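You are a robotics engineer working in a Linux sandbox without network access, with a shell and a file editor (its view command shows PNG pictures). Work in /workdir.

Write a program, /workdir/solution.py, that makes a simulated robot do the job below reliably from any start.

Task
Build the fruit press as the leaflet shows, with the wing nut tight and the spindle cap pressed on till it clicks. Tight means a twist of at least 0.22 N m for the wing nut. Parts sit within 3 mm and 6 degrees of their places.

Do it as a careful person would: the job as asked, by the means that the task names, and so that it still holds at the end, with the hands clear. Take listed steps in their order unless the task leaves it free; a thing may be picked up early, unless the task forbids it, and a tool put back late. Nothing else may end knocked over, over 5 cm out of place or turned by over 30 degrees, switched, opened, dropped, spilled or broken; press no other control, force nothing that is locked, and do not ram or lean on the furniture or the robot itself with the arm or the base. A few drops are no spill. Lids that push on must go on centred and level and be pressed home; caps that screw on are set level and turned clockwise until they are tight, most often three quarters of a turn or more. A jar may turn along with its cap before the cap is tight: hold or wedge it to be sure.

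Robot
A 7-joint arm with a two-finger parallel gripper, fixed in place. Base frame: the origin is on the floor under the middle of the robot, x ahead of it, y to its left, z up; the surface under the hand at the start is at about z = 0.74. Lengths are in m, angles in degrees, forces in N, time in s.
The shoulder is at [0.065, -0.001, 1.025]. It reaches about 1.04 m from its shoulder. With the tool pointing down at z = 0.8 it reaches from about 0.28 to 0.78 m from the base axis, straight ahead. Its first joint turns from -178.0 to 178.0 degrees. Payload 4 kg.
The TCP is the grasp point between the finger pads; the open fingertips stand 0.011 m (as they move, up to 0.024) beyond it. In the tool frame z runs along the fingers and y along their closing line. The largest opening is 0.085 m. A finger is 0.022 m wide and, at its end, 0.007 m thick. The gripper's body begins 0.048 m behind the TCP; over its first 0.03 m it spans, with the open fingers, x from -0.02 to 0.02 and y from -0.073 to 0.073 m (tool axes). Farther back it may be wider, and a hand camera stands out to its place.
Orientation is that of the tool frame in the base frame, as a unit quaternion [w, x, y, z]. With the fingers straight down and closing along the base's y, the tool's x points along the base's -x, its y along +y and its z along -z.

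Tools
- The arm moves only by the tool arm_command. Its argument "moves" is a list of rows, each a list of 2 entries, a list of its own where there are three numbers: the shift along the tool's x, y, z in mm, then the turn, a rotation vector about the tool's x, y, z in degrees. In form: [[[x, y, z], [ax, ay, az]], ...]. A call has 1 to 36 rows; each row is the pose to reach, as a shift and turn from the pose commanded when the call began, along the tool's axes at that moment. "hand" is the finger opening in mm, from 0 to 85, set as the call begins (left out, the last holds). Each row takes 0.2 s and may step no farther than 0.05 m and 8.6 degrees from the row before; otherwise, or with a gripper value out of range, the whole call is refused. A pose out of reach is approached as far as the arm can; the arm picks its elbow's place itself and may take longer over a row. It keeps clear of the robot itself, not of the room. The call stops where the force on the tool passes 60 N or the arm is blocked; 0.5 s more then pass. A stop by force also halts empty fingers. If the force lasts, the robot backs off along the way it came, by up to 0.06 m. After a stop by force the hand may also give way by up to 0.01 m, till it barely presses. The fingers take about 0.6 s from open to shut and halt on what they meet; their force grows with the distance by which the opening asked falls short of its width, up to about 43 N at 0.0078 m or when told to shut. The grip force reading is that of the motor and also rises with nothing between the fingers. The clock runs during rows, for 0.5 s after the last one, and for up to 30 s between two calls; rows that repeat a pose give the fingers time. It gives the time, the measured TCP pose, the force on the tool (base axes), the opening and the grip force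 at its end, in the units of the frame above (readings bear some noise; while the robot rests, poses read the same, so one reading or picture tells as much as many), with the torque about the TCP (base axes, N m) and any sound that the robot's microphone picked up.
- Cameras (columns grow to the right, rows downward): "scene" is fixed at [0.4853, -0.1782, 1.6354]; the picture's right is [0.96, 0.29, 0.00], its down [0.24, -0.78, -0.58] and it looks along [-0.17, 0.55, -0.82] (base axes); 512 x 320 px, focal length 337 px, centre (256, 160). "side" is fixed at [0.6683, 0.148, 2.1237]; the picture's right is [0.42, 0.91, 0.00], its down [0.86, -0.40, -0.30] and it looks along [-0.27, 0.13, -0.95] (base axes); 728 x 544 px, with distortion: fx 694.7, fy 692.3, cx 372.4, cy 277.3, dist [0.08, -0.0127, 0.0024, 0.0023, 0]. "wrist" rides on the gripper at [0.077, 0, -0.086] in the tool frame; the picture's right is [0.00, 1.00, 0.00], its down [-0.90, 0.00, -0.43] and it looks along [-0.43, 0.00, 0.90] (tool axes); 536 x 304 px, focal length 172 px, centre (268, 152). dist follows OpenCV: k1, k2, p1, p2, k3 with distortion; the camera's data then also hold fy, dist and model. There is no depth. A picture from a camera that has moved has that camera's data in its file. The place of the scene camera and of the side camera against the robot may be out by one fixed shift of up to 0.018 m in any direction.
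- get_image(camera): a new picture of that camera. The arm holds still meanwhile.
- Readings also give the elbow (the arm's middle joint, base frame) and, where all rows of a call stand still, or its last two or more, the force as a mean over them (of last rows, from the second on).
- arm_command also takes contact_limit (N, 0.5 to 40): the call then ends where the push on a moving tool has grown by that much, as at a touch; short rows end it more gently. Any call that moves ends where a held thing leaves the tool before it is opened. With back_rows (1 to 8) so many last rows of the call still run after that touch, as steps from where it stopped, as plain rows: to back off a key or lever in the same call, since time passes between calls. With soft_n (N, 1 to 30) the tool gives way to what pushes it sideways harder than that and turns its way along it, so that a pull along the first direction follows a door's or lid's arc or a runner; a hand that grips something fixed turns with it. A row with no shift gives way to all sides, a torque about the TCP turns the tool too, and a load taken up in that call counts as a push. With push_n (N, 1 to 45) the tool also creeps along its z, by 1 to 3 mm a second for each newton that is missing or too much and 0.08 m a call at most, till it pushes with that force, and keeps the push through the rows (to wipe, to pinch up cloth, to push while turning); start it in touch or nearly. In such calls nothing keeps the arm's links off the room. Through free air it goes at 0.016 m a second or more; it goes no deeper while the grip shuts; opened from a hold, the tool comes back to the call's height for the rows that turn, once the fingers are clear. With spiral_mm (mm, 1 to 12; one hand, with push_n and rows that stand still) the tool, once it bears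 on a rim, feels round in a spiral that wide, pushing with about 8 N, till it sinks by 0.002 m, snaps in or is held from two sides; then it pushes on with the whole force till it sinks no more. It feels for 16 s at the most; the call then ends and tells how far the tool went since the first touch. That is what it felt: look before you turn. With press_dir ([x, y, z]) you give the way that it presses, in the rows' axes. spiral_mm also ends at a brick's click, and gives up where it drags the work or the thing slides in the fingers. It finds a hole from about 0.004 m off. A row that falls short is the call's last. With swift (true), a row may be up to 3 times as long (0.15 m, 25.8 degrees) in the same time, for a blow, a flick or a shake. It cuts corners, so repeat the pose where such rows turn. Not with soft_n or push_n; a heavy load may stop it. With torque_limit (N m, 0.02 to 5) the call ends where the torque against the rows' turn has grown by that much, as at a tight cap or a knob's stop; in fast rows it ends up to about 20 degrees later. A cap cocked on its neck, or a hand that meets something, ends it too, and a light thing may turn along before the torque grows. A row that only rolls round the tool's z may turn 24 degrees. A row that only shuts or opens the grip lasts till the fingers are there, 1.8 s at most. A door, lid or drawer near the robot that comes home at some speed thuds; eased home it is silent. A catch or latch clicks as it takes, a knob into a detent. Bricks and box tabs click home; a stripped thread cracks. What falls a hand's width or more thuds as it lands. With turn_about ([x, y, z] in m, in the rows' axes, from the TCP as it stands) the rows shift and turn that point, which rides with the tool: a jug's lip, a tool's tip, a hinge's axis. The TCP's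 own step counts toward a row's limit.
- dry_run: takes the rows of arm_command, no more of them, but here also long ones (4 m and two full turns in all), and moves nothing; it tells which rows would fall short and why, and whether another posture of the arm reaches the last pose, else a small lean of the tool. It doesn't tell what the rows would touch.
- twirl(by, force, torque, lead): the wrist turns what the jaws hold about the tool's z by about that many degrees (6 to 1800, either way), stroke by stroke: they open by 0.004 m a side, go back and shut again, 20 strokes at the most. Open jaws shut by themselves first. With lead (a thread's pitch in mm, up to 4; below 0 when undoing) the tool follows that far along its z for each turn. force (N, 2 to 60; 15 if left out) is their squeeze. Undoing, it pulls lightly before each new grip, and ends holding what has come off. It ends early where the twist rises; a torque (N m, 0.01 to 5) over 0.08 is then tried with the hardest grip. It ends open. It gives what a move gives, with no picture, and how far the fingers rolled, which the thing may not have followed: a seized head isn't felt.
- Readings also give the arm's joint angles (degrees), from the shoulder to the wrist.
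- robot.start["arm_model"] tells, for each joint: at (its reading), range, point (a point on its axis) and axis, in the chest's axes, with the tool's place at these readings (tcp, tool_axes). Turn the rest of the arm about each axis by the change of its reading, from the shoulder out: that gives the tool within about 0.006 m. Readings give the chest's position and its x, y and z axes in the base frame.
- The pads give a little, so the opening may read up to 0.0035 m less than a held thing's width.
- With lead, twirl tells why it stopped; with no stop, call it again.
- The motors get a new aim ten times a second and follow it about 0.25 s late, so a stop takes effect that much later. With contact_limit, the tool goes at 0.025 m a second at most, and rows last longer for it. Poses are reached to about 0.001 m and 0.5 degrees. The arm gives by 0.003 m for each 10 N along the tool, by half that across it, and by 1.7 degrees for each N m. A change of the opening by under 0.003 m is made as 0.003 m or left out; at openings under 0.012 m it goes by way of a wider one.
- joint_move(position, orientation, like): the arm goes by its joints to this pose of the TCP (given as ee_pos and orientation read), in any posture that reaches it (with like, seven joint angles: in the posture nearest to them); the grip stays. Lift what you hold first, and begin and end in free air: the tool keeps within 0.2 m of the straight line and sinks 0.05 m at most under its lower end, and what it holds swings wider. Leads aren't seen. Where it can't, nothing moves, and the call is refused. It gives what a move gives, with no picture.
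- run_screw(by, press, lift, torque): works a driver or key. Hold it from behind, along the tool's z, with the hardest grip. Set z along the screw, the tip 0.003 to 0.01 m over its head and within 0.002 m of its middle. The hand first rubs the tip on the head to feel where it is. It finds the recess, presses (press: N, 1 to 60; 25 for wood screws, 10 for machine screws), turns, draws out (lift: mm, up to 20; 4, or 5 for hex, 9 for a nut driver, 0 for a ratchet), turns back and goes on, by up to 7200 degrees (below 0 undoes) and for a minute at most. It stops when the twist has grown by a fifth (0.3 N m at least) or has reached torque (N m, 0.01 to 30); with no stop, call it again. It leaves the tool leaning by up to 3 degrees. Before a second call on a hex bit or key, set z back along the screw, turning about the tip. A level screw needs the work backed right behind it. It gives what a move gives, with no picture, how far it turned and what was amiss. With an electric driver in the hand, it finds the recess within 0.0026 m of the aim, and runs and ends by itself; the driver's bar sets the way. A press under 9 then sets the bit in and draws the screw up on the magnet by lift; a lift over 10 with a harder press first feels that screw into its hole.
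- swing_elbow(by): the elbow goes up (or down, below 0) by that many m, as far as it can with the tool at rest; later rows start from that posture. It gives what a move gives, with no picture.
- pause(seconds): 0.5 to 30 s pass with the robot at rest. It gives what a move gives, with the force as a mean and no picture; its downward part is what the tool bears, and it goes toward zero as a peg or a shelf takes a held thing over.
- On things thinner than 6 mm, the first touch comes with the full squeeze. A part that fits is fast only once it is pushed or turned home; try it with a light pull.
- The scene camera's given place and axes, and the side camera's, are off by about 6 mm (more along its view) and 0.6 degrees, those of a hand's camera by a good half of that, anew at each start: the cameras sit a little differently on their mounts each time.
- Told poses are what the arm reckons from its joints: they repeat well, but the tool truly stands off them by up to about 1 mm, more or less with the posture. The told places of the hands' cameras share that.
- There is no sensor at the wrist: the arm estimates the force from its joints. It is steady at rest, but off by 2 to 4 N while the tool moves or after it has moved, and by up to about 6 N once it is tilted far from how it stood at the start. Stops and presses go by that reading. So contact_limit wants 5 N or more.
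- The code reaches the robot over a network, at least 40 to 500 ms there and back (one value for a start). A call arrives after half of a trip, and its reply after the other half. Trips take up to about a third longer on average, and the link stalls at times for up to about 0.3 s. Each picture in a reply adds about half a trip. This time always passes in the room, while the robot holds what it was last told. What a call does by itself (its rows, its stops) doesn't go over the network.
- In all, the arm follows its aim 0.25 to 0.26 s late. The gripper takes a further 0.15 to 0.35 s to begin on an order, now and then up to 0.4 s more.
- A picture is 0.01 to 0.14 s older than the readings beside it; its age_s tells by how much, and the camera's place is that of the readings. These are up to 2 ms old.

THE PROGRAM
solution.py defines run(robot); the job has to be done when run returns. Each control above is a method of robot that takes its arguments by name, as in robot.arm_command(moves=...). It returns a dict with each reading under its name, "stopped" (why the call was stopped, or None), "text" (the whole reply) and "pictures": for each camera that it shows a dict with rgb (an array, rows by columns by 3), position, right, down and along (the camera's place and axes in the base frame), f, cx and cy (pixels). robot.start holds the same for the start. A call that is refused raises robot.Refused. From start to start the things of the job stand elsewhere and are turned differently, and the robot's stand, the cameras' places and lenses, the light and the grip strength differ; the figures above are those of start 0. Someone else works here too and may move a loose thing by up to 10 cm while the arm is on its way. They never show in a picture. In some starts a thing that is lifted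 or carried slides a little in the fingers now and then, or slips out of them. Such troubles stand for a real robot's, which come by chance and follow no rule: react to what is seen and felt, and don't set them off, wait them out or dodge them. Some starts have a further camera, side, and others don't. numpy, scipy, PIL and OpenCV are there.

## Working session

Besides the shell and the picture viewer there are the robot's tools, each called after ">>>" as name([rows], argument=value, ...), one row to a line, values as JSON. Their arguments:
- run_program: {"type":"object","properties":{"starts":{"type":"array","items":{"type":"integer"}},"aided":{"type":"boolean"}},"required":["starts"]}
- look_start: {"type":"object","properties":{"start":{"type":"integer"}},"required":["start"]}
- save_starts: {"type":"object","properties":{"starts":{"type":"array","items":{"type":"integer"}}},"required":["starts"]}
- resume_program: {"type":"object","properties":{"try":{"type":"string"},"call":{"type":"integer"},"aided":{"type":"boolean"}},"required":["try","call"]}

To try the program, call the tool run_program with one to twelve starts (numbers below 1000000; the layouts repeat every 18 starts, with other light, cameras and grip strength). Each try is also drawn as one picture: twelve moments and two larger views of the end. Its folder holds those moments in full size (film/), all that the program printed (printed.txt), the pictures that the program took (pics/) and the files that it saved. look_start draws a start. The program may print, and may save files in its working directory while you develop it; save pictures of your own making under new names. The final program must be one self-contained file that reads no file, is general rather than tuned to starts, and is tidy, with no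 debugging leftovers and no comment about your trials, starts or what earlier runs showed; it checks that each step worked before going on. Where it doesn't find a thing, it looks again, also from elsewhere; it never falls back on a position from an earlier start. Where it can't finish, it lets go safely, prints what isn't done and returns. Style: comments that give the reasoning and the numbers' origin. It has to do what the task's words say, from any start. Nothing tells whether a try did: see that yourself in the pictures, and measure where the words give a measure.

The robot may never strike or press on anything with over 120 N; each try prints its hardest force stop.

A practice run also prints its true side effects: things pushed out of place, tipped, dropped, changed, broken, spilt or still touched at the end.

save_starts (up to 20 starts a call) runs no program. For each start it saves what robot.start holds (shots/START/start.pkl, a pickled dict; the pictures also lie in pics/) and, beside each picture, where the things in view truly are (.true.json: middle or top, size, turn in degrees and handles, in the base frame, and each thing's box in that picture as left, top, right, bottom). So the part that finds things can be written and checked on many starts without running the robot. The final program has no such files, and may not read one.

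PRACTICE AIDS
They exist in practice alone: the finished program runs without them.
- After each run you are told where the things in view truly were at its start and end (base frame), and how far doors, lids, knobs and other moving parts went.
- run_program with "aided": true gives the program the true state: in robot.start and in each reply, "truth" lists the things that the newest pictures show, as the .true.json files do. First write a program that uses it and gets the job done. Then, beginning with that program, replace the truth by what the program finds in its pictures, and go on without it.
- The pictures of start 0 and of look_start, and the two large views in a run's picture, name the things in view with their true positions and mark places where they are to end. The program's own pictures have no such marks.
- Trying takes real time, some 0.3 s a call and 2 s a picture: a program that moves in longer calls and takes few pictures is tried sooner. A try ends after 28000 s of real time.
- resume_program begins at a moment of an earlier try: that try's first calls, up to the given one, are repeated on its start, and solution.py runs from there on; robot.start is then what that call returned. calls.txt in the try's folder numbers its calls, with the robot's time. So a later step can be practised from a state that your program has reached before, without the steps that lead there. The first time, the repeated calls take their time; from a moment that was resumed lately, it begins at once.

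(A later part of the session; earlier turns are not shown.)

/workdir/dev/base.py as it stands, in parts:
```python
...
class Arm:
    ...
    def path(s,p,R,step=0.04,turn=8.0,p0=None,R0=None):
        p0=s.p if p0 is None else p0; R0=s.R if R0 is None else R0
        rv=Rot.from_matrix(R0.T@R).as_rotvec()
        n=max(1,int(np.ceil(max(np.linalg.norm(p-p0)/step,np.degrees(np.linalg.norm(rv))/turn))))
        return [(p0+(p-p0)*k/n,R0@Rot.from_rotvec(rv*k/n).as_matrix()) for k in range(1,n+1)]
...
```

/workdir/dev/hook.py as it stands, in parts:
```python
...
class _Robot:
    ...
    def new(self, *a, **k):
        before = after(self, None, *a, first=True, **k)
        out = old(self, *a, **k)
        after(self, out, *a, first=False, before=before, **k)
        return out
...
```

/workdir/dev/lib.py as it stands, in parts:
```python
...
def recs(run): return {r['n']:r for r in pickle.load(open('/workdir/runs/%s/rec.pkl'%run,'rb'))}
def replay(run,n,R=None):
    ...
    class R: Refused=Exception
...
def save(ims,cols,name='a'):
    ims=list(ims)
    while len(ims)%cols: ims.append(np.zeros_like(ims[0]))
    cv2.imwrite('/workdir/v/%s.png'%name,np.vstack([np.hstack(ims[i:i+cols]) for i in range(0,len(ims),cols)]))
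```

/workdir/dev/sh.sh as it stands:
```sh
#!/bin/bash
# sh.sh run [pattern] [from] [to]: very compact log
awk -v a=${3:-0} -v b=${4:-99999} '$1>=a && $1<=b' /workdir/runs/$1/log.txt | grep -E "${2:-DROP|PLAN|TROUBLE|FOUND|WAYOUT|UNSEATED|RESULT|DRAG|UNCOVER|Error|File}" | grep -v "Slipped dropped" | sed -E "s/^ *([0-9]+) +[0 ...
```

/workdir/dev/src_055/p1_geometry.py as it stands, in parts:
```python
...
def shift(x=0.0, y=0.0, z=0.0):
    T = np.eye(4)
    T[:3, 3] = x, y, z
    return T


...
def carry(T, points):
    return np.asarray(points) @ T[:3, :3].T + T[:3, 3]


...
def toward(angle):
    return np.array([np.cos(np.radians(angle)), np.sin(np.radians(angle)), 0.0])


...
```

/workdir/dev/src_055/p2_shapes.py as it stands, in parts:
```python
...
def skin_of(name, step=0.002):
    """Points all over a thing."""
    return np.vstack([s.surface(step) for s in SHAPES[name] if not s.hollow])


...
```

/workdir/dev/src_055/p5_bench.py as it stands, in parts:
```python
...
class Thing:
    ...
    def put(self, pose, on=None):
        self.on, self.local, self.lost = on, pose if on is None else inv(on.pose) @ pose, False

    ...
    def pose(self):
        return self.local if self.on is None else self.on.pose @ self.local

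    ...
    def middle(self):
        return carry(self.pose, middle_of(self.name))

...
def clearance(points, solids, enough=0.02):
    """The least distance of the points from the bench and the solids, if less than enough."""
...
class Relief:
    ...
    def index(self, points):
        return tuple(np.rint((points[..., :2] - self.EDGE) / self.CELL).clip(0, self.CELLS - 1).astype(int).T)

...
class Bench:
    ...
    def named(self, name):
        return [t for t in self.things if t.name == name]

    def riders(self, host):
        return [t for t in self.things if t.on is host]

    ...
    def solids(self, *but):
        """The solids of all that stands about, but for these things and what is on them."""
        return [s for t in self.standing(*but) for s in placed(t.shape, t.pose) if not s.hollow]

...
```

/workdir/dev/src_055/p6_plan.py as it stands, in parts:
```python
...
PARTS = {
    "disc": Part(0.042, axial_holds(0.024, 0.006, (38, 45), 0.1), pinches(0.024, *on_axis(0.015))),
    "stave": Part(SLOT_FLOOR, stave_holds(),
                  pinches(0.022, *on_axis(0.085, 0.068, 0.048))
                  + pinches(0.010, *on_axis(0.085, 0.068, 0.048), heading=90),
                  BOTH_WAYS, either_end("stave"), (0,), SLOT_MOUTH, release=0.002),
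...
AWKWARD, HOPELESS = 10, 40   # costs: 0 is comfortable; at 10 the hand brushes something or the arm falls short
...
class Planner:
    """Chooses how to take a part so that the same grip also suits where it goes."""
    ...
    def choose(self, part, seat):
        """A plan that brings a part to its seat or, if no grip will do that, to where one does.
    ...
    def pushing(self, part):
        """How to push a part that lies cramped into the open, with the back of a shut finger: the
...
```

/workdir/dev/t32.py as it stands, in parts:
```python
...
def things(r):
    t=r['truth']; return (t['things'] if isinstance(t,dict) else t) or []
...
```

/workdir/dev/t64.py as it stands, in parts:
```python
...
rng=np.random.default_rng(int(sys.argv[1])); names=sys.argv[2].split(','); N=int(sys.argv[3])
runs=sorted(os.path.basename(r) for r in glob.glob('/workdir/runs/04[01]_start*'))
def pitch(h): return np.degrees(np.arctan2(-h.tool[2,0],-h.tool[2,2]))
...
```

```bash
cd /workdir; cat src/p2_*.py; grep -E "SURVEY|PLAN cap|PLAN nut" runs/056_start9006/log.txt | cut -c1-600
```

```text
# ------------------------------------------------------------------------------ the press's kit
# Sizes were measured in close pictures and by touch.  Each thing's origin is the middle of its
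# underside, with z up when it stands as it does in the press.

BENCH = 0.74
SLOT_CIRCLE, SLOT_MOUTH, SLOT_FLOOR = 0.058, 0.056, 0.042
BASKET_TOP, SPINDLE_TOP = 0.137, 0.215
STAVE = np.array([0.010, 0.022, 0.095])   # x is its thickness, which is radial in the press
RACK_PITCH, RACK_FLOOR, RACK_TOP = 0.044, 0.006, 0.022

# Places of the staves in the stand's frame, whose -y is the spout.  The leaflet begins with
# the first six.
SLOTS = [spin(Z, 30 * k) @ shift(SLOT_CIRCLE, 0, SLOT_FLOOR) for k in range(12)]
POCKETS = [shift((k - 2.5) * RACK_PITCH, 0, RACK_FLOOR) for k in range(6)]


def socket(seat, depth=SLOT_MOUTH - SLOT_FLOOR):
    """The hole for a stave, with 0.5 mm of play all round."""
    return Box((0.011, 0.023, depth), seat @ shift(z=depth / 2), hollow=True)


def mouth(radius, at):
    """Where a bore opens, toward at's z."""
    return Tube(radius, -0.005, 0, hollow=True, at=at)


SHAPES = {
    "stand": [Tube(0.092, 0.030, 0.060, "red", bore=0.0885),
              Tube(0.0885, 0.030, 0.040, "red"),
              Tube(0.070, 0.040, SLOT_MOUTH, "red", bore=0.048),
              Box((0.024, 0.028, 0.012), shift(0, -0.106, 0.044), "red"),
              Tube(0.005, 0.040, SPINDLE_TOP)] + [socket(s) for s in SLOTS]
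    + [Box((0.024, 0.024, 0.030), spin(Z, a) @ shift(0.076, 0, 0.015), "red") for a in (90, 210, 330)],
    "leaflet": [Box((0.330, 0.416, 0.004), shift(z=0.147) @ spin(Y, -60))],
    "rack": [Box((0.264, 0.053, RACK_TOP), shift(z=RACK_TOP / 2), "pale")]
    + [socket(p, RACK_TOP - RACK_FLOOR) for p in POCKETS],
    "stave": [Box(STAVE - chamfer, shift(z=STAVE[2] / 2), "wood") for chamfer in ((0, 0, 0.003), (0.003, 0.003, 0))],
    "disc": [Tube(0.045, 0, 0.003, "pale"), Tube(0.012, 0.003, 0.024, "pale", bore=0.0065)],
    "hoop": [Tube(0.0688, 0, 0.016, "red", bore=0.065), Tube(0.0683, 0.013, 0.0165, "red", bore=0.0537)],
    "plate": [Tube(0.012, 0.015, 0.085, "black", bore=0.0065), Tube(0.050, 0, 0.015, "wood")],
    "block": [Box((0.080, 0.032, 0.020), shift(z=0.010), "wood"),
              mouth(0.0065, shift(z=0.020)), mouth(0.0065, spin(X, 180))],
    "collar": [Tube(0.016, 0, 0.010, "brass", bore=0.0065)],
    "nut": [Tube(0.012, 0, 0.016, "black", bore=0.0063)]
    + [Box((0.021, 0.007, 0.015), spin(Z, a) @ shift(0.020, 0, 0.014) @ spin(Y, -58), "black") for a in (0, 180)],
    "cap": [Tube(0.0105, 0, 0.0155, "yellow"), Tube(0.006, 0.019, 0.020, "yellow"), mouth(0.0055, spin(X, 180))],
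}


@functools.cache
def skin_of(name, step=0.002):
    """Points all over a thing."""
    return np.vstack([s.surface(step) for s in SHAPES[name] if not s.hollow])


def middle_of(name):
    return (skin_of(name).min(0) + skin_of(name).max(0)) / 2


def lying(name, turn):
    """The pose of a thing turned like that, on a surface, with its middle over the origin."""
    x, y, _ = carry(turn, middle_of(name))
    return shift(-x, -y, -carry(turn, skin_of(name))[:, 2].min()) @ turn


# The ways in which each part rests squarely on the bench.
UPRIGHT, ON_SIDE, ON_FACE, UPSIDE_DOWN = shift(), spin(X, 90), spin(Y, 90), spin(X, 180)
LIES = {name: [lying(name, turn) for turn in turns] for name, turns in {
    "stave": (ON_FACE, ON_SIDE), "disc": (UPRIGHT, UPSIDE_DOWN), "hoop": (UPRIGHT, ON_SIDE, UPSIDE_DOWN),
    "plate": (UPRIGHT,), "block": (UPRIGHT, ON_SIDE), "collar": (UPRIGHT, ON_SIDE),
    "nut": (UPRIGHT, ON_SIDE, UPSIDE_DOWN), "cap": (UPRIGHT, ON_SIDE, UPSIDE_DOWN)}.items()}


# ------------------------------------------------------------------------------------- the hand

CAMERA = np.array([0.077, 0, -0.086])   # in the tool frame


def fingertip(gap):
    """How far the tips stand beyond the TCP.  The fingers swing on links 57 mm long, which
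    gives the stated 11 mm when open and 24 mm when shut."""
    return np.sqrt(0.0571 ** 2 - (gap / 2 - 0.0055) ** 2) - 0.0328


def hand_shape(gap):
    """The gripper, its camera and the wrist in the tool frame, as seen in the fixed cameras."""
    def box(x, y, z):
        return Box([b - a for a, b in (x, y, z)], shift(*[(a + b) / 2 for a, b in (x, y, z)]))

    def link(a, b, width):
        run = np.subtract(b, a)
        at = shift(0, *np.add(a, b) / 2) @ spin(X, np.degrees(np.arctan2(run[1], run[0])))
        return Box((width, norm(run) + 0.008, 0.012), at)

    y, tip = gap / 2, fingertip(gap)
    swing = np.radians(40.4) - np.arcsin((y - 0.0055) / 0.0571)
    knee = 0.0306 + 0.0317 * np.cos(swing - 0.12), -0.0838 + 0.0317 * np.sin(swing - 0.12)
    finger = [box((-0.011, 0.011), (y, y + 0.007), (tip - 0.0375, tip)),
              box((-0.0065, 0.0065), (y + 0.007, y + 0.013), (tip - 0.0375, tip - 0.006)),
              link((y + 0.0072, tip - 0.0445), (y + 0.0251, tip - 0.051), 0.027),
              link((0.0127, -0.0773), (y + 0.0072, tip - 0.0445), 0.039),
              link((y + 0.0251, tip - 0.051), knee, 0.027),
              link((0.0306, -0.0838), knee, 0.027)]
    body = [box((-0.02, 0.02), (-0.02, 0.02), (-0.078, -0.048)),
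            box((-0.03, 0.03), (-0.0375, 0.0375), (-0.096, -0.078)),
            Tube(0.0375, -0.140, -0.096), Tube(0.047, -0.355, -0.140),
            box((-0.054, -0.033), (-0.017, 0.017), (-0.125, -0.085)),
            box((0.0375, 0.079), (-0.045, 0.045), (-0.178, -0.128)),
            box((0.0675, 0.0975), (-0.022, 0.022), (-0.128, -0.083))]
    return finger + placed(finger, spin(Z, 180)) + body


def hand_in_view(gap):
    """What of the hand its own camera sees: the fingers and the palm."""
    return hand_shape(gap)[:14]


 18  31.0 SURVEY [-0.35 -2.23 -5.81 -0.11 -0.02  0.34] [('stand', [0.34, 0.555]), ('leaflet', [0.535, 0.761]), ('hoop', [0.052, 0.759]), ('rack', [0.141, 0.621]), ('rack', [0.526, 0.308]), ('disc', [0.147, 0.472]), ('plate', [0.717, 0.301]), ('block', [0.489, 0.422]), ('nut', [0.338, 0.327]), ('cap', [0.52, 0.571]), ('collar', [0.36, 0.21])]
228 489.9 PLAN nut cost 1.1/1.0 pitch 0 w 24 slant 0 [0.338 0.327 0.753] -> stand [0.34  0.555 0.931] tilt 0 0.1s
311 671.2 PLAN cap cost 1.6/1.5 pitch -10 w 21 slant 10 [0.52  0.571 0.75 ] -> stand [0.34  0.555 0.947] tilt 0 0.9s
330 719.0 PLAN cap cost 8.2/6.4 pitch 10 w 21 slant 10 [0.447 0.577 0.75 ] -> bench [0.461 0.415 0.74 ] tilt 0 8.9s
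340 750.8 PLAN cap cost 1.1/1.0 pitch 0 w 21 slant 0 [0.461 0.415 0.75 ] -> stand [0.34  0.555 0.947] tilt 0 1.0s
```

```bash
cd /workdir; cat src/p4_*.py; cat src/p1_*.py | sed -n 1,60p
```

```text
# ------------------------------------------------------------------------------------------ arm

class Stuck(Exception):
    """The work cannot go on."""


class Missed(Stuck):
    """This attempt at a step went wrong; another may do."""


class Slipped(Missed):
    """The held thing has left the fingers."""


class Buried(Missed):
    """Parts of the press keep the hand from a part that has fallen into it, or sits askew in it."""


UPPER_ARM, FOREARM, WRIST_TO_TCP = 0.4208, 0.3143, 0.3095   # from robot.start["arm_model"]
STRETCH, BEND, ROLL = 0.727, 113, 160   # a little inside the limits: 0.735 m, 117 and 175 degrees


class Posture(NamedTuple):
    stretch: float      # from shoulder to wrist
    bend: float         # the last joint but one; below 0 where the hand points up from the forearm
    roll: float         # the last joint
    least_bend: float   # what the bend can come to if the arm swings its elbow aside


def hand_at(point, heading, pitch=0.0):
    """A pose with the fingers down.  The camera looks toward heading; with pitch the fingers tip
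    that way too, and the camera comes lower."""
    return shift(*point) @ spin(Z, heading) @ spin(Y, 180 - pitch)


def heading_and_lean(T):
    lean = tipping(-Z, T[:3, 2])
    return bearing(-(spin(lean, -1) @ T)[:3, 0]), lean


def upward(T):
    """The steepest way up for the hand at T that has no part along the fingers' closing line."""
    up = Z - T[2, 1] * T[:3, 1]
    return up / norm(up)


def backed(T, rise):
    return shift(*rise * upward(T)) @ T


def straight(A, B, step=0.04, turn=8.0):
    """Poses from A (left out) to B, evenly spaced."""
    roll = turn_between(A, B)
    n = max(1, int(np.ceil(max(apart(A, B) / step, norm(roll) / turn))))
    return [shift(*(B - A)[:3, 3] * k / n) @ A @ spin(roll, k / n) for k in range(1, n + 1)]


def thinned(start, path, step=0.045, turn=8.2):
    """As few of a path's closely spaced poses as the limits of a row (0.05 m, 8.6 degrees) allow."""
    rows = [start]
    for here, then in zip(path, path[1:] + [None]):
        if then is None or apart(rows[-1], then) > step or norm(turn_between(rows[-1], then)) > turn:
            rows += straight(rows[-1], here, step, turn)
    return rows[1:]


class Arm:
    """Sends poses to the robot, and knows what it can reach."""

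    def __init__(self, robot):
        self.robot, self.mount, self.heard = robot, np.zeros(6), ""
        self.holding = 0.0   # the width of what is gripped
        self.short = 0.0     # by how much the last move was out of reach
        model = robot.start["arm_model"]
        self.shoulder = np.add(robot.start["chest position"], model["point"][0][:2] + model["point"][1][2:])
        self.read(robot.start)
        self.aim = self.pose

    def read(self, reply):
        self.pose = shift(*reply["ee_pos"])
        self.pose[:3, :3] = Rotation.from_quat(np.roll(reply["orientation"], -1)).as_matrix()
        self.gap, (self.bend, self.roll) = reply["finger_gap"], reply["joint angles"][5:]
        self.force, self.torque = np.array(reply["ft_force"]), np.array(reply["ft_torque"])
        self.heard += "".join(line for line in reply["text"].splitlines() if line.startswith("heard"))

    def posture(self, T):
        """How the arm stands with the hand at T and the elbow up."""
        span = T[:3, 3] - WRIST_TO_TCP * T[:3, 2] - self.shoulder
        stretch = norm(span)
        along = span / stretch
        up = Z - along[2] * along
        cos = np.clip((stretch ** 2 + FOREARM ** 2 - UPPER_ARM ** 2) / (2 * stretch * FOREARM), -1, 1)
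        sin, up = np.sqrt(1 - cos ** 2), up / norm(up)
        forearm, above = (cos * along - sin * up) @ T[:3, :3], (sin * along + cos * up) @ T[:3, 2]
        bend, to_span, cone = np.degrees(np.arccos(np.clip((forearm[2], along @ T[:3, 2], cos), -1, 1)))
        return Posture(stretch, -bend if above > 0.1 else bend, bearing(forearm), to_span - cone)

    def in_reach(self, T, pivot=None):
        """T, with the fingers tipped outward about pivot as far as the arm needs to get there."""
        pivot = T[:3, 3] if pivot is None else pivot
        axis, lean, leaning = np.cross(toward(self.azimuth(T)), Z), 0.0, T
        while lean < 60:
            stretch, bend, *_ = self.posture(leaning)
            lack = max((stretch - STRETCH) / 0.006, (bend - BEND) / 3)   # no more than the degrees needed
            if lack <= 0:
                break
            lean += lack + 0.1
            leaning = about(pivot, spin(axis, lean)) @ T
        return leaning

    def azimuth(self, T):
        return bearing(T[:3, 3] - self.shoulder)

    def across(self, A, B, bow=(0, 0, 0)):
        """Closely spaced poses from A, near which the hand is, to B, along an arc whose middle lies
        bow off the straight line.  The hand turns whichever way round keeps the last joint off its stops."""
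        (begin, lean_a), (end, lean_b) = heading_and_lean(A), heading_and_lean(B)
        turn = self.posture(self.in_reach(B)).roll - self.roll + self.azimuth(B) - self.azimuth(A)
        turn += wrap(end - begin - turn)
        n = 1 + int(max((apart(A, B) + 2 * norm(bow)) / 0.014, (abs(turn) + norm(lean_b - lean_a)) / 4))
        return [shift(*(A + (B - A) * s)[:3, 3] + 4 * s * (1 - s) * np.array(bow))
                @ spin(lean_a + (lean_b - lean_a) * s) @ hand_at((0, 0, 0), begin + turn * s)
                for s in np.arange(n + 1) / n]

    def order(self, command, end, **arguments):
        """Makes a move that should come to the pose end.  Tells whether something stopped it."""
        try:
            reply = command(**arguments)
        except self.robot.Refused as why:
            raise Missed(f"the robot refused a move ({why})") from why
        self.read(reply)
        self.short = apart(self.pose, end) if "out of reach" in reply["text"] else 0.0
        # Rows count from the pose last commanded, which a stop sets to where the hand got.
        self.aim = self.pose if reply["stopped"] or self.short else end
        if "left the tool" in (reply["stopped"] or "") or self.gap < 0.5 * self.holding:
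            self.holding = 0.0
            raise Slipped("a part has slipped")
        return bool(reply["stopped"])

    def send(self, poses, opening=None, **limits):
        """Runs through the poses.  Tells whether something stopped the hand on the way."""
        if opening is not None:
            limits["hand"], self.holding = min(85.0, 1000 * opening), 0.0
        while poses:
            rows, poses = poses[:36], poses[36:]
            moves = [[(1000 * (inv(self.aim) @ P)[:3, 3]).tolist(), turn_between(self.aim, P).tolist()] for P in rows]
            if self.order(self.robot.arm_command, rows[-1], moves=moves, **limits):
                return True
            if self.short and poses:
                poses = straight(self.aim, poses[0]) + poses[1:]
        return False

    def line(self, T, step=0.04, **limits):
        return self.send(straight(self.aim, T, step), **limits)

    def set_fingers(self, opening):
        self.send([self.aim], opening)

    def grip(self, width):
        """Shuts the fingers.  Tells whether they hold something about that wide."""
        self.set_fingers(0)
        self.holding = self.gap if abs(self.gap - width) < 0.003 + 0.05 * width else 0.0
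        return bool(self.holding)

    def slide(self, offset, step=0.012, **limits):
        """Moves straight by the offset, leaning only as far as the reach asks."""
        shifts = np.outer(ticks(0, 1, step / norm(offset))[1:], offset)
        return self.send([self.in_reach(shift(*s) @ self.aim) for s in shifts], **limits)

    def unwind(self):
        """A wrist that has bent through straight soon meets its stops, and rows cannot undo that.
        So the empty hand rises well over everything, and the arm goes back to its usual posture by its joints."""
        for _ in range(3):
            self.slide(max(1.1 - self.aim[2, 3], 0.01) * Z)
            if self.pose[2, 3] > 1.03:
                break
            self.line(self.aim @ spin(Z, self.roll / 2))   # the last joint comes off its stop
        else:
            raise Missed("the arm is cramped")
        azimuth = self.azimuth(self.pose)
        T = hand_at(self.shoulder + 0.45 * toward(azimuth) + 0.09 * Z, azimuth + 180)
        quaternion = np.roll(Rotation.from_matrix(T[:3, :3]).as_quat(), 1)
        self.order(self.robot.joint_move, T, position=T[:3, 3].tolist(), orientation=quaternion.tolist(),
                   like=[azimuth, 20, 0, 80, 0, 80, 0])   # about as the arm stands at rest

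    def rest(self):
        """In free air, later moves count from where the hand really is."""
        self.aim = self.pose

    def look(self):
        reply = self.robot.get_image(camera="wrist")
        return View(reply["pictures"]["wrist"], self.pose, self.gap, self.mount)


"""Builds the fruit press as its leaflet shows.

Order of the leaflet: drain disc, six staves on the side away from the spout, the other six,
hoop, pressing plate, block (across the spout's direction), thrust collar, wing nut, cap.

Everything is found with the wrist camera.  A sweep over the bench finds the parts by colour and
shape; just before each grip and each insertion a close picture is matched to the parts' edges.
Grips and paths are chosen against a model of the hand, the arm's reach and all things seen.
Each part is looked at again once it is in the press.  One that has been moved or has fallen is
searched for, stood up again if need be, and fitted afresh.

Lengths are in m and angles in degrees.  Poses are 4 x 4 matrices in the base frame.
"""
import contextlib
import copy
import functools
from typing import NamedTuple

import cv2
import numpy as np
from numpy.linalg import inv, norm
from scipy.ndimage import distance_transform_edt
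from scipy.optimize import linear_sum_assignment
from scipy.spatial import KDTree
from scipy.spatial.transform import Rotation

X, Y, Z = np.eye(3)


# ---------------------------------------------------------------------------------------- poses

def shift(x=0.0, y=0.0, z=0.0):
    T = np.eye(4)
    T[:3, 3] = x, y, z
    return T


def spin(axis, angle=1.0):
    T = np.eye(4)
    T[:3, :3] = cv2.Rodrigues(np.radians(angle) * np.asarray(axis, float))[0]
    return T


def about(point, T):
    """The motion T, made about a point instead of the origin."""
    return shift(*point) @ T @ shift(*-np.asarray(point))


def nudge(x):
    """A small motion from three shifts and a rotation vector."""
    return shift(*x[:3]) @ spin(x[3:6])


def nudges(x):
    """The same for many rows of six at once."""
    T = np.tile(np.eye(4), (len(x), 1, 1))
    T[:, :3, :3], T[:, :3, 3] = Rotation.from_rotvec(x[:, 3:], degrees=True).as_matrix(), x[:, :3]
    return T
```

```bash
cd /workdir/dev; cat > t70.py <<'E'
from lib import *
run='056_start9006'; R=recs(run)
n=max(k for k in R if k<=311); v,b=replay(run,n,R)
b.stand.put(shift(0.08,-0.005,0)@b.stand.pose)
cap=b.named('cap')[0]; print(cap.pose[:3,3], b.stand.pose[:3,3], [ (t.name,t.on.name if t.on else None) for t in b.things if t.name!='stave'])
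P=Planner(b)
t0=time.time(); pl=P.choose(cap,shift(z=PARTS['cap'].low)); print(pl.cost,pl.taking,time.time()-t0)
t0=time.time(); c=P.pushing(cap); print(c,time.time()-t0)
for t in list(b.riders(b.stand)): b.things.remove(t)
t0=time.time(); pl=P.choose(cap,None); print('bare',pl.cost,pl.taking,time.time()-t0)
t0=time.time(); c=P.pushing(cap); print(c,time.time()-t0)
E
python3 t70.py
python3 - <<'E'
from PIL import Image
d='/workdir/runs/055_start9006/pics/'
im=Image.new('RGB',(1608,912))
for k,n in enumerate([396,398,400,402,461,468,470,472,562]):
    im.paste(Image.open(d+'%03d_wrist.png'%n),(k%3*536,k//3*304))
im.save('/workdir/v/a.png')
E
```

```text
[0.5203 0.5714 0.74  ] [0.4198 0.55   0.74  ] [('stand', None), ('leaflet', None), ('hoop', 'stand'), ('rack', None), ('rack', None), ('disc', 'stand'), ('plate', 'stand'), ('block', 'stand'), ('nut', 'stand'), ('cap', None), ('collar', 'stand')]
40 inf 7.4856977462768555
(40, None, None) 0.9723379611968994
bare 40 inf 5.324474811553955
(np.float64(35.67939827629642), array([[ 0.9848,  0.1736, -0.    ,  0.5291],
       [ 0.1736, -0.9848, -0.    ,  0.6019],
       [-0.    ,  0.    , -1.    ,  0.767 ],
       [ 0.    ,  0.    ,  0.    ,  1.    ]]), array([ 0.0156, -0.0886,  0.    ])) 0.7318994998931885
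```

View /workdir/v/a.png

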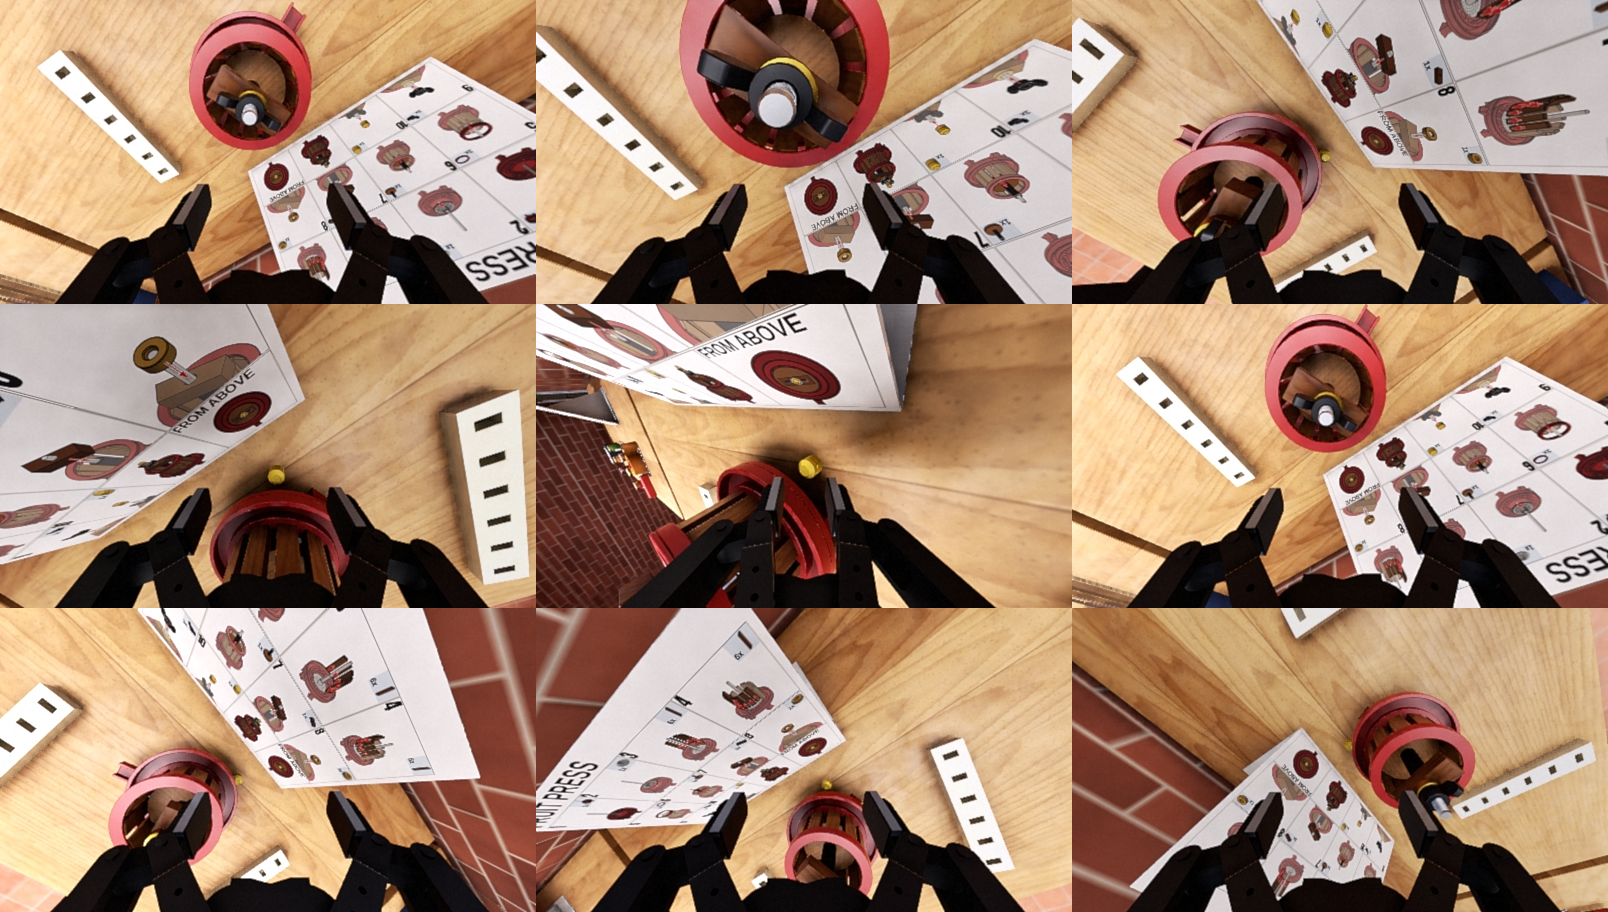

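```bash
cd /workdir; nproc; W=200 dev/sh.sh 056_start9006 "." 311 331 | head -40; for r in runs/0{29,39,40,41,42}_start*; do grep -hE "TROUBLE" $r/log.txt 2>/dev/null | sed -E "s/^ *[0-9]+ +[0-9.]+ TROUBLE//" | sort | uniq -c | tr '\n' ';' | sed "s|^|$(basename $r) |"; echo; done | grep -v '^$' | cut -c1-260
```

```text
2
311 follow stand True share .62 ([.4 -.0 .0] [-.0 .0 .0]) [.3395 .5546 .8475] 
311 follow nut True share .54 ([.2 .3 .4] [-.0 -.0 -40.0]) [.3399 .5546 .9349] 
311 SEATED nut ([-.1 .3 .4] [-.0 -.0 20.0])
311 PLAN cap cost 1.6/1.5 pitch -10 w 21 slant 10 [.52 .571 .75 ] -> stand [.34 .555 .947] tilt 0 .9s
312 send 12 .045 [.5192 .5703 .8028] err [.1 .1 -.5] .3 F [1.5 .3 .3] Tz -.04 gap .0448 
313 follow cap False share (.12 .06) ([.0 .0 .0] [.0 .0 .0]) [.5203 .5714 .75 ] 
313 TROUBLE Missed the cap is not where it should be
314 send 1 .0508 [.5189 .5705 .8028] err [-.3 .2 .0] .1 F [1.7 -.1 .4] Tz -.03 gap .0509 
314 cap ... [.5203 .5714 .75 ] 0 
315 send 25 .085 [.5269 .5117 1.0004] err [.2 -.1 .4] .3 F [.0 .3 .6] Tz -.11 gap .0851 
317 send 15 .085 [.5798 .5775 1.0105] err [-.1 -.4 .5] .1 F [-2.3 -.5 .4] Tz -.13 gap .0851 
319 send 15 .085 [.5138 .6302 1.0109] err [-.1 -.9 .9] .3 F [.4 .1 1.1] Tz -.08 gap .0851 
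321 send 17 .085 [.4607 .5645 1.0] err [.1 -.5 .0] .3 F [-.1 -.2 .9] Tz -.13 gap .0851 
322 follow stand True share .67 ([-.1 .1 -.0] [.0 -.0 -.1]) [.3397 .5547 .8475] 
322 follow block True share .34 ([-.5 -.3 .2] [.0 -.0 -.5]) [.3399 .5548 .9006] 
322 guesses .24 [316 318 320 322] [.52 .571 .74 ] [(.76 [.446 .577 .75] 0 -)
323 send 5 .085 [.4167 .5715 .92] err [-.4 .2 .0] .0 F [.3 .7 .0] Tz -.22 gap .0851 
325 send 15 .085 [.4405 .6059 .94] err [-.2 -.7 -.0] .2 F [-1.3 .7 1.3] Tz .02 gap .0851 
327 send 16 .085 [.4756 .5831 .8602] err [-.3 .1 .2] .3 F [-.3 1.0 .5] Tz -.13 gap .0851 
329 send 16 .085 [.4523 .5479 .9206] err [-.0 .2 .6] .1 F [.8 1.6 .4] Tz -.19 gap .0851 
330 guesses .09 [324 326 328 330] [.446 .577 .75 ] [(.83 [.447 .577 .75] 0 -)
330 cap FOUND [.4465 .5773 .75 ] 0 (- -)
330 SEATED block ([-.2 .0 -.4] [-.0 -.0 .2])
330 PLAN cap cost 8.2/6.4 pitch 10 w 21 slant 10 [.447 .577 .75 ] -> bench [.461 .415 .74 ] tilt 0 8.9s
331 send 16 .033 [.4569 .576 .805] err [.0 -.2 .2] .2 F [-.3 .7 1.5] Tz -.26 gap .0327 
029_start112       1  Missed the cap is not where it should be;
029_start113       1  Missed the stave is not where it should be;
029_start114       1  Slipped a part has slipped;
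029_start116       1  Missed the block is not where it should be;      1  Slipped a part has slipped;
029_start118       1  Slipped a part has slipped;
029_start121       1  Slipped a part has slipped;
029_start123       1  Slipped a part has slipped;
039_start5004       1  Missed the disc is not where it should be;
039_start5007       1  Missed the nut is not where it should be;
039_start5009      12  Buried the hand cannot get at the stave;      1  Missed the hand cannot get at the stave;      1  Missed the stave could not be gripped;     10  Missed the stave is not where it should be;      1  Stuck the stave does not get into its pl
039_start5017       2  Slipped a part has slipped;
039_start5019       1  Missed the collar is not where it should be;
039_start5021       1  Missed the plate is not where it should be;      1  Slipped a part has slipped;
040_start5010       1  Slipped a part has slipped;
040_start5011       1  Slipped a part has slipped;
040_start5013       1  Missed the hoop is not where it should be;
040_start5015       1  Missed the disc is not where it should be;
040_start5024       2  Slipped a part has slipped;
040_start5025       1  Missed the disc is not where it should be;
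041_start7014       1  Missed the hoop is not where it should be;      2  Slipped a part has slipped;
041_start7015       1  Missed the block is not where it should be;
041_start7016       1  Missed the plate is not where it should be;
042_start5015       1  Missed the nut is not where it should be;
```

```bash
cd /workdir/dev; cp -r ../src /tmp/src_055; cat > t71.py <<'E'
# offline: how often does a moved part end up where the planner has no good way?
from lib import *
rng=np.random.default_rng(int(sys.argv[1])); N=int(sys.argv[2])
names=['disc','hoop','plate','block','collar','nut','cap']
runs=sorted(os.path.basename(r) for r in glob.glob('/workdir/runs/04[01]_start*'))
out=[]
for i in range(N):
    run=rng.choice(runs); R=recs(run); name=names[i%len(names)]
    ns=list(R); k=next(j for j,n in enumerate(ns) if any(t[3] and t[0]==name for t in R[n]['things']))
    v,b=replay(run,ns[k-1],R); part=b.named(name)[0]
    if part.on: continue
    S=b.solids(part)
    while True:
        T=shift(*rng.uniform(0.06,0.1)*toward(rng.uniform(0,360)))@part.pose
        sk=carry(T,skin_of(name,0.004))
        if min(clearance(sk+0.002*Z+h*Z,S,0.004) for h in (0,0.02,0.04))>0.0015: break
    part.put(T); P=Planner(b); part.attempts=2; seat=shift(z=PARTS[name].low)
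    pl=P.choose(part,seat); c=P.pushing(part)[0] if pl.taking>AWKWARD else -1
    if pl.taking>AWKWARD or pl.cost>25:
        print(run[4:],name,np.round(part.middle[:2],3),'r %.2f'%norm(part.middle[:2]),'stand %.3f'%norm((part.middle-b.stand.middle)[:2]),'cost %.0f taking %.0f push %.0f'%(pl.cost,pl.taking,c),flush=True)
        out.append((run,ns[k-1],name,T)); pickle.dump(out,open('/tmp/hard%s.pkl'%sys.argv[1],'wb'))
    if i%35==34: print('done',i+1,flush=True)
E
export OMP_NUM_THREADS=1 OPENBLAS_NUM_THREADS=1 SRC=/tmp/src_055; (timeout 400 python3 t71.py 1 280 > /tmp/t71a.txt 2>&1 &); timeout 400 python3 t71.py 2 280 > /tmp/t71b.txt 2>&1; cat /tmp/t71a.txt /tmp/t71b.txt
```

```text
done 35
done 70
start5014 block [0.755 0.362] r 0.84 stand 0.339 cost 28 taking 27 push 40
done 105
start5014 block [0.764 0.364] r 0.85 stand 0.347 cost 40 taking inf push 40
start7004 block [0.582 0.54 ] r 0.79 stand 0.149 cost 14 taking 12 push 39
done 140
start5024 block [0.61  0.536] r 0.81 stand 0.176 cost 13 taking 10 push 10
done 175
done 210
done 245
done 35
done 70
done 105
start7014 nut [0.308 0.305] r 0.43 stand 0.248 cost 19 taking 13 push 2
done 140
done 175
done 210
done 245
done 280
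```

```bash
cd /workdir; sed -n 60,135p src/p1_*.py; cat dev/ed.py; cat mk.sh; grep -h SURVEY runs/0{29,39,40,41,42}_start*/log.txt | python3 -c "
import sys,re,ast,numpy as np
o=[]
for l in sys.stdin:
    d=ast.literal_eval(l[l.index('[('):]); s=np.array(d[0][1])
    far=np.hypot(*(s-[0.065,0])); near=min((np.hypot(*(np.array(p)-s)),n) for n,p in d[1:] if n not in('rack','leaflet'))
    o.append((round(far,3),round(near[0],3),near[1]))
print(sorted(o))"
```

```text
def raised(T, rise):
    return shift(z=rise) @ T


def carry(T, points):
    return np.asarray(points) @ T[:3, :3].T + T[:3, 3]


def turn_between(A, B):
    """Rotation vector from pose A to pose B, in A's axes."""
    return Rotation.from_matrix(A[:3, :3].T @ B[:3, :3]).as_rotvec(degrees=True)


def apart(A, B):
    return norm(A[:3, 3] - B[:3, 3])


def wrap(angle, period=360):
    return (angle + period / 2) % period - period / 2


def bearing(v):
    return np.degrees(np.arctan2(v[1], v[0]))


def toward(angle):
    return np.array([np.cos(np.radians(angle)), np.sin(np.radians(angle)), 0.0])


def tilt_of(T):
    return np.degrees(np.arccos(np.clip(T[2, 2], -1, 1)))


def tipping(a, b):
    """The shortest rotation vector that takes the unit vector a to b."""
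    axis = np.cross(a, b)
    return axis / max(norm(axis), 1e-12) * np.degrees(np.arctan2(norm(axis), a @ b))


def first(items):
    return items[0]


def steps(low, high, step):
    """Middles of equal pieces, none longer than step, from low to high."""
    n = max(1, int(np.ceil((high - low) / step)))
    return low + (np.arange(n) + 0.5) * (high - low) / n


def ticks(low, high, step):
    """Evenly spaced values from low to high, both included, no more than step apart."""
    return np.linspace(low, high, max(1, int(np.ceil(abs(high - low) / step - 1e-9))) + 1)


def grid(*axes):
    return np.stack(np.meshgrid(*axes, indexing="ij"), -1).reshape(-1, len(axes))


def circle(radius, z, step):
    a = steps(0, 2 * np.pi, min(0.5, step / max(radius, 1e-6)))
    return np.c_[radius * np.cos(a), radius * np.sin(a), np.full(len(a), z)]


# --------------------------------------------------------------------------------------- solids
# Things are lists of boxes and tubes.  The same solids give the edges to match in a picture,
# tell what hides what, and keep the hand off things.

class Solid:
    SKIN = 0.0003    # a solid must not hide its own edges, so rays meet it this much inside
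    hollow = False   # a pocket or bore: only its mouth is seen, and it is in nothing's way

    def moved(self, T):
        other = copy.copy(self)
        other.set(T @ self.at)
        return other
def sub(f,a,b):
    f='/workdir/'+f; s=open(f).read(); assert s.count(a)==1,(f,a,s.count(a)); open(f,'w').write(s.replace(a,b))
def cut(f,a,b,new):
    f='/workdir/'+f; s=open(f).read(); i=s.index(a); j=s.index(b,i) if b else len(s); open(f,'w').write(s[:i]+new+s[j:])
#!/bin/bash
# mk.sh [extra files...]: builds solution.py from the sources
cd /workdir; cat src/p[0-9]*.py "$@" > solution.py; python3 -c "import ast;ast.parse(open('solution.py').read())" && wc -l solution.py
[(np.float64(0.495), np.float64(0.124), 'block'), (np.float64(0.551), np.float64(0.168), 'block'), (np.float64(0.551), np.float64(0.169), 'block'), (np.float64(0.562), np.float64(0.163), 'collar'), (np.float64(0.563), np.float64(0.163), 'collar'), (np.float64(0.577), np.float64(0.162), 'nut'), (np.float64(0.578), np.float64(0.162), 'nut'), (np.float64(0.579), np.float64(0.144), 'collar'), (np.float64(0.58), np.float64(0.145), 'collar'), (np.float64(0.581), np.float64(0.145), 'collar'), (np.float64(0.592), np.float64(0.191), 'block'), (np.float64(0.593), np.float64(0.19), 'block'), (np.float64(0.594), np.float64(0.293), 'disc'), (np.float64(0.598), np.float64(0.187), 'nut'), (np.float64(0.599), np.float64(0.141), 'cap'), (np.float64(0.599), np.float64(0.187), 'nut'), (np.float64(0.6), np.float64(0.142), 'cap'), (np.float64(0.606), np.float64(0.179), 'collar'), (np.float64(0.607), np.float64(0.179), 'collar'), (np.float64(0.607), np.float64(0.179), 'collar'), (np.float64(0.61), np.float64(0.19), 'collar'), (np.float64(0.611), np.float64(0.191), 'collar'), (np.float64(0.613), np.float64(0.148), 'nut'), (np.float64(0.613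), np.float64(0.149), 'nut'), (np.float64(0.614), np.float64(0.149), 'nut'), (np.float64(0.618), np.float64(0.145), 'block'), (np.float64(0.619), np.float64(0.181), 'cap'), (np.float64(0.619), np.float64(0.182), 'cap'), (np.float64(0.621), np.float64(0.194), 'nut'), (np.float64(0.623), np.float64(0.193), 'nut'), (np.float64(0.623), np.float64(0.193), 'nut'), (np.float64(0.631), np.float64(0.134), 'collar'), (np.float64(0.631), np.float64(0.188), 'block'), (np.float64(0.632), np.float64(0.188), 'block'), (np.float64(0.632), np.float64(0.188), 'block'), (np.float64(0.65), np.float64(0.152), 'collar'), (np.float64(0.65), np.float64(0.153), 'collar'), (np.float64(0.65), np.float64(0.153), 'collar'), (np.float64(0.651), np.float64(0.153), 'collar'), (np.float64(0.658), np.float64(0.177), 'disc'), (np.float64(0.658), np.float64(0.177), 'disc'), (np.float64(0.658), np.float64(0.177), 'disc'), (np.float64(0.67), np.float64(0.217), 'disc'), (np.float64(0.67), np.float64(0.217), 'disc'), (np.float64(0.672), np.float64(0.217), 'disc'), (np.float64(0.676), np.float64(0.149), 'collar'), (np.float64(0.678), np.float64(0.192), 'disc'), (np.float64(0.678), np.float64(0.196), 'disc'), (np.float64(0.679), np.float64(0.194), 'disc'), (np.float64(0.679), np.float64(0.194), 'disc'), (np.float64(0.679), np.float64(0.194), 'disc'), (np.float64(0.68), np.float64(0.188), 'collar'), (np.float64(0.68), np.float64(0.193), 'disc'), (np.float64(0.68), np.float64(0.194), 'disc'), (np.float64(0.68), np.float64(0.195), 'disc'), (np.float64(0.68), np.float64(0.229), 'disc'), (np.float64(0.687), np.float64(0.151), 'collar'), (np.float64(0.697), np.float64(0.2), 'block'), (np.float64(0.697), np.float64(0.2), 'block'), (np.float64(0.704), np.float64(0.218), 'disc'), (np.float64(0.704), np.float64(0.218), 'disc'),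 (np.float64(0.705), np.float64(0.251), 'disc'), (np.float64(0.705), np.float64(0.251), 'disc'), (np.float64(0.708), np.float64(0.15), 'collar')]
```

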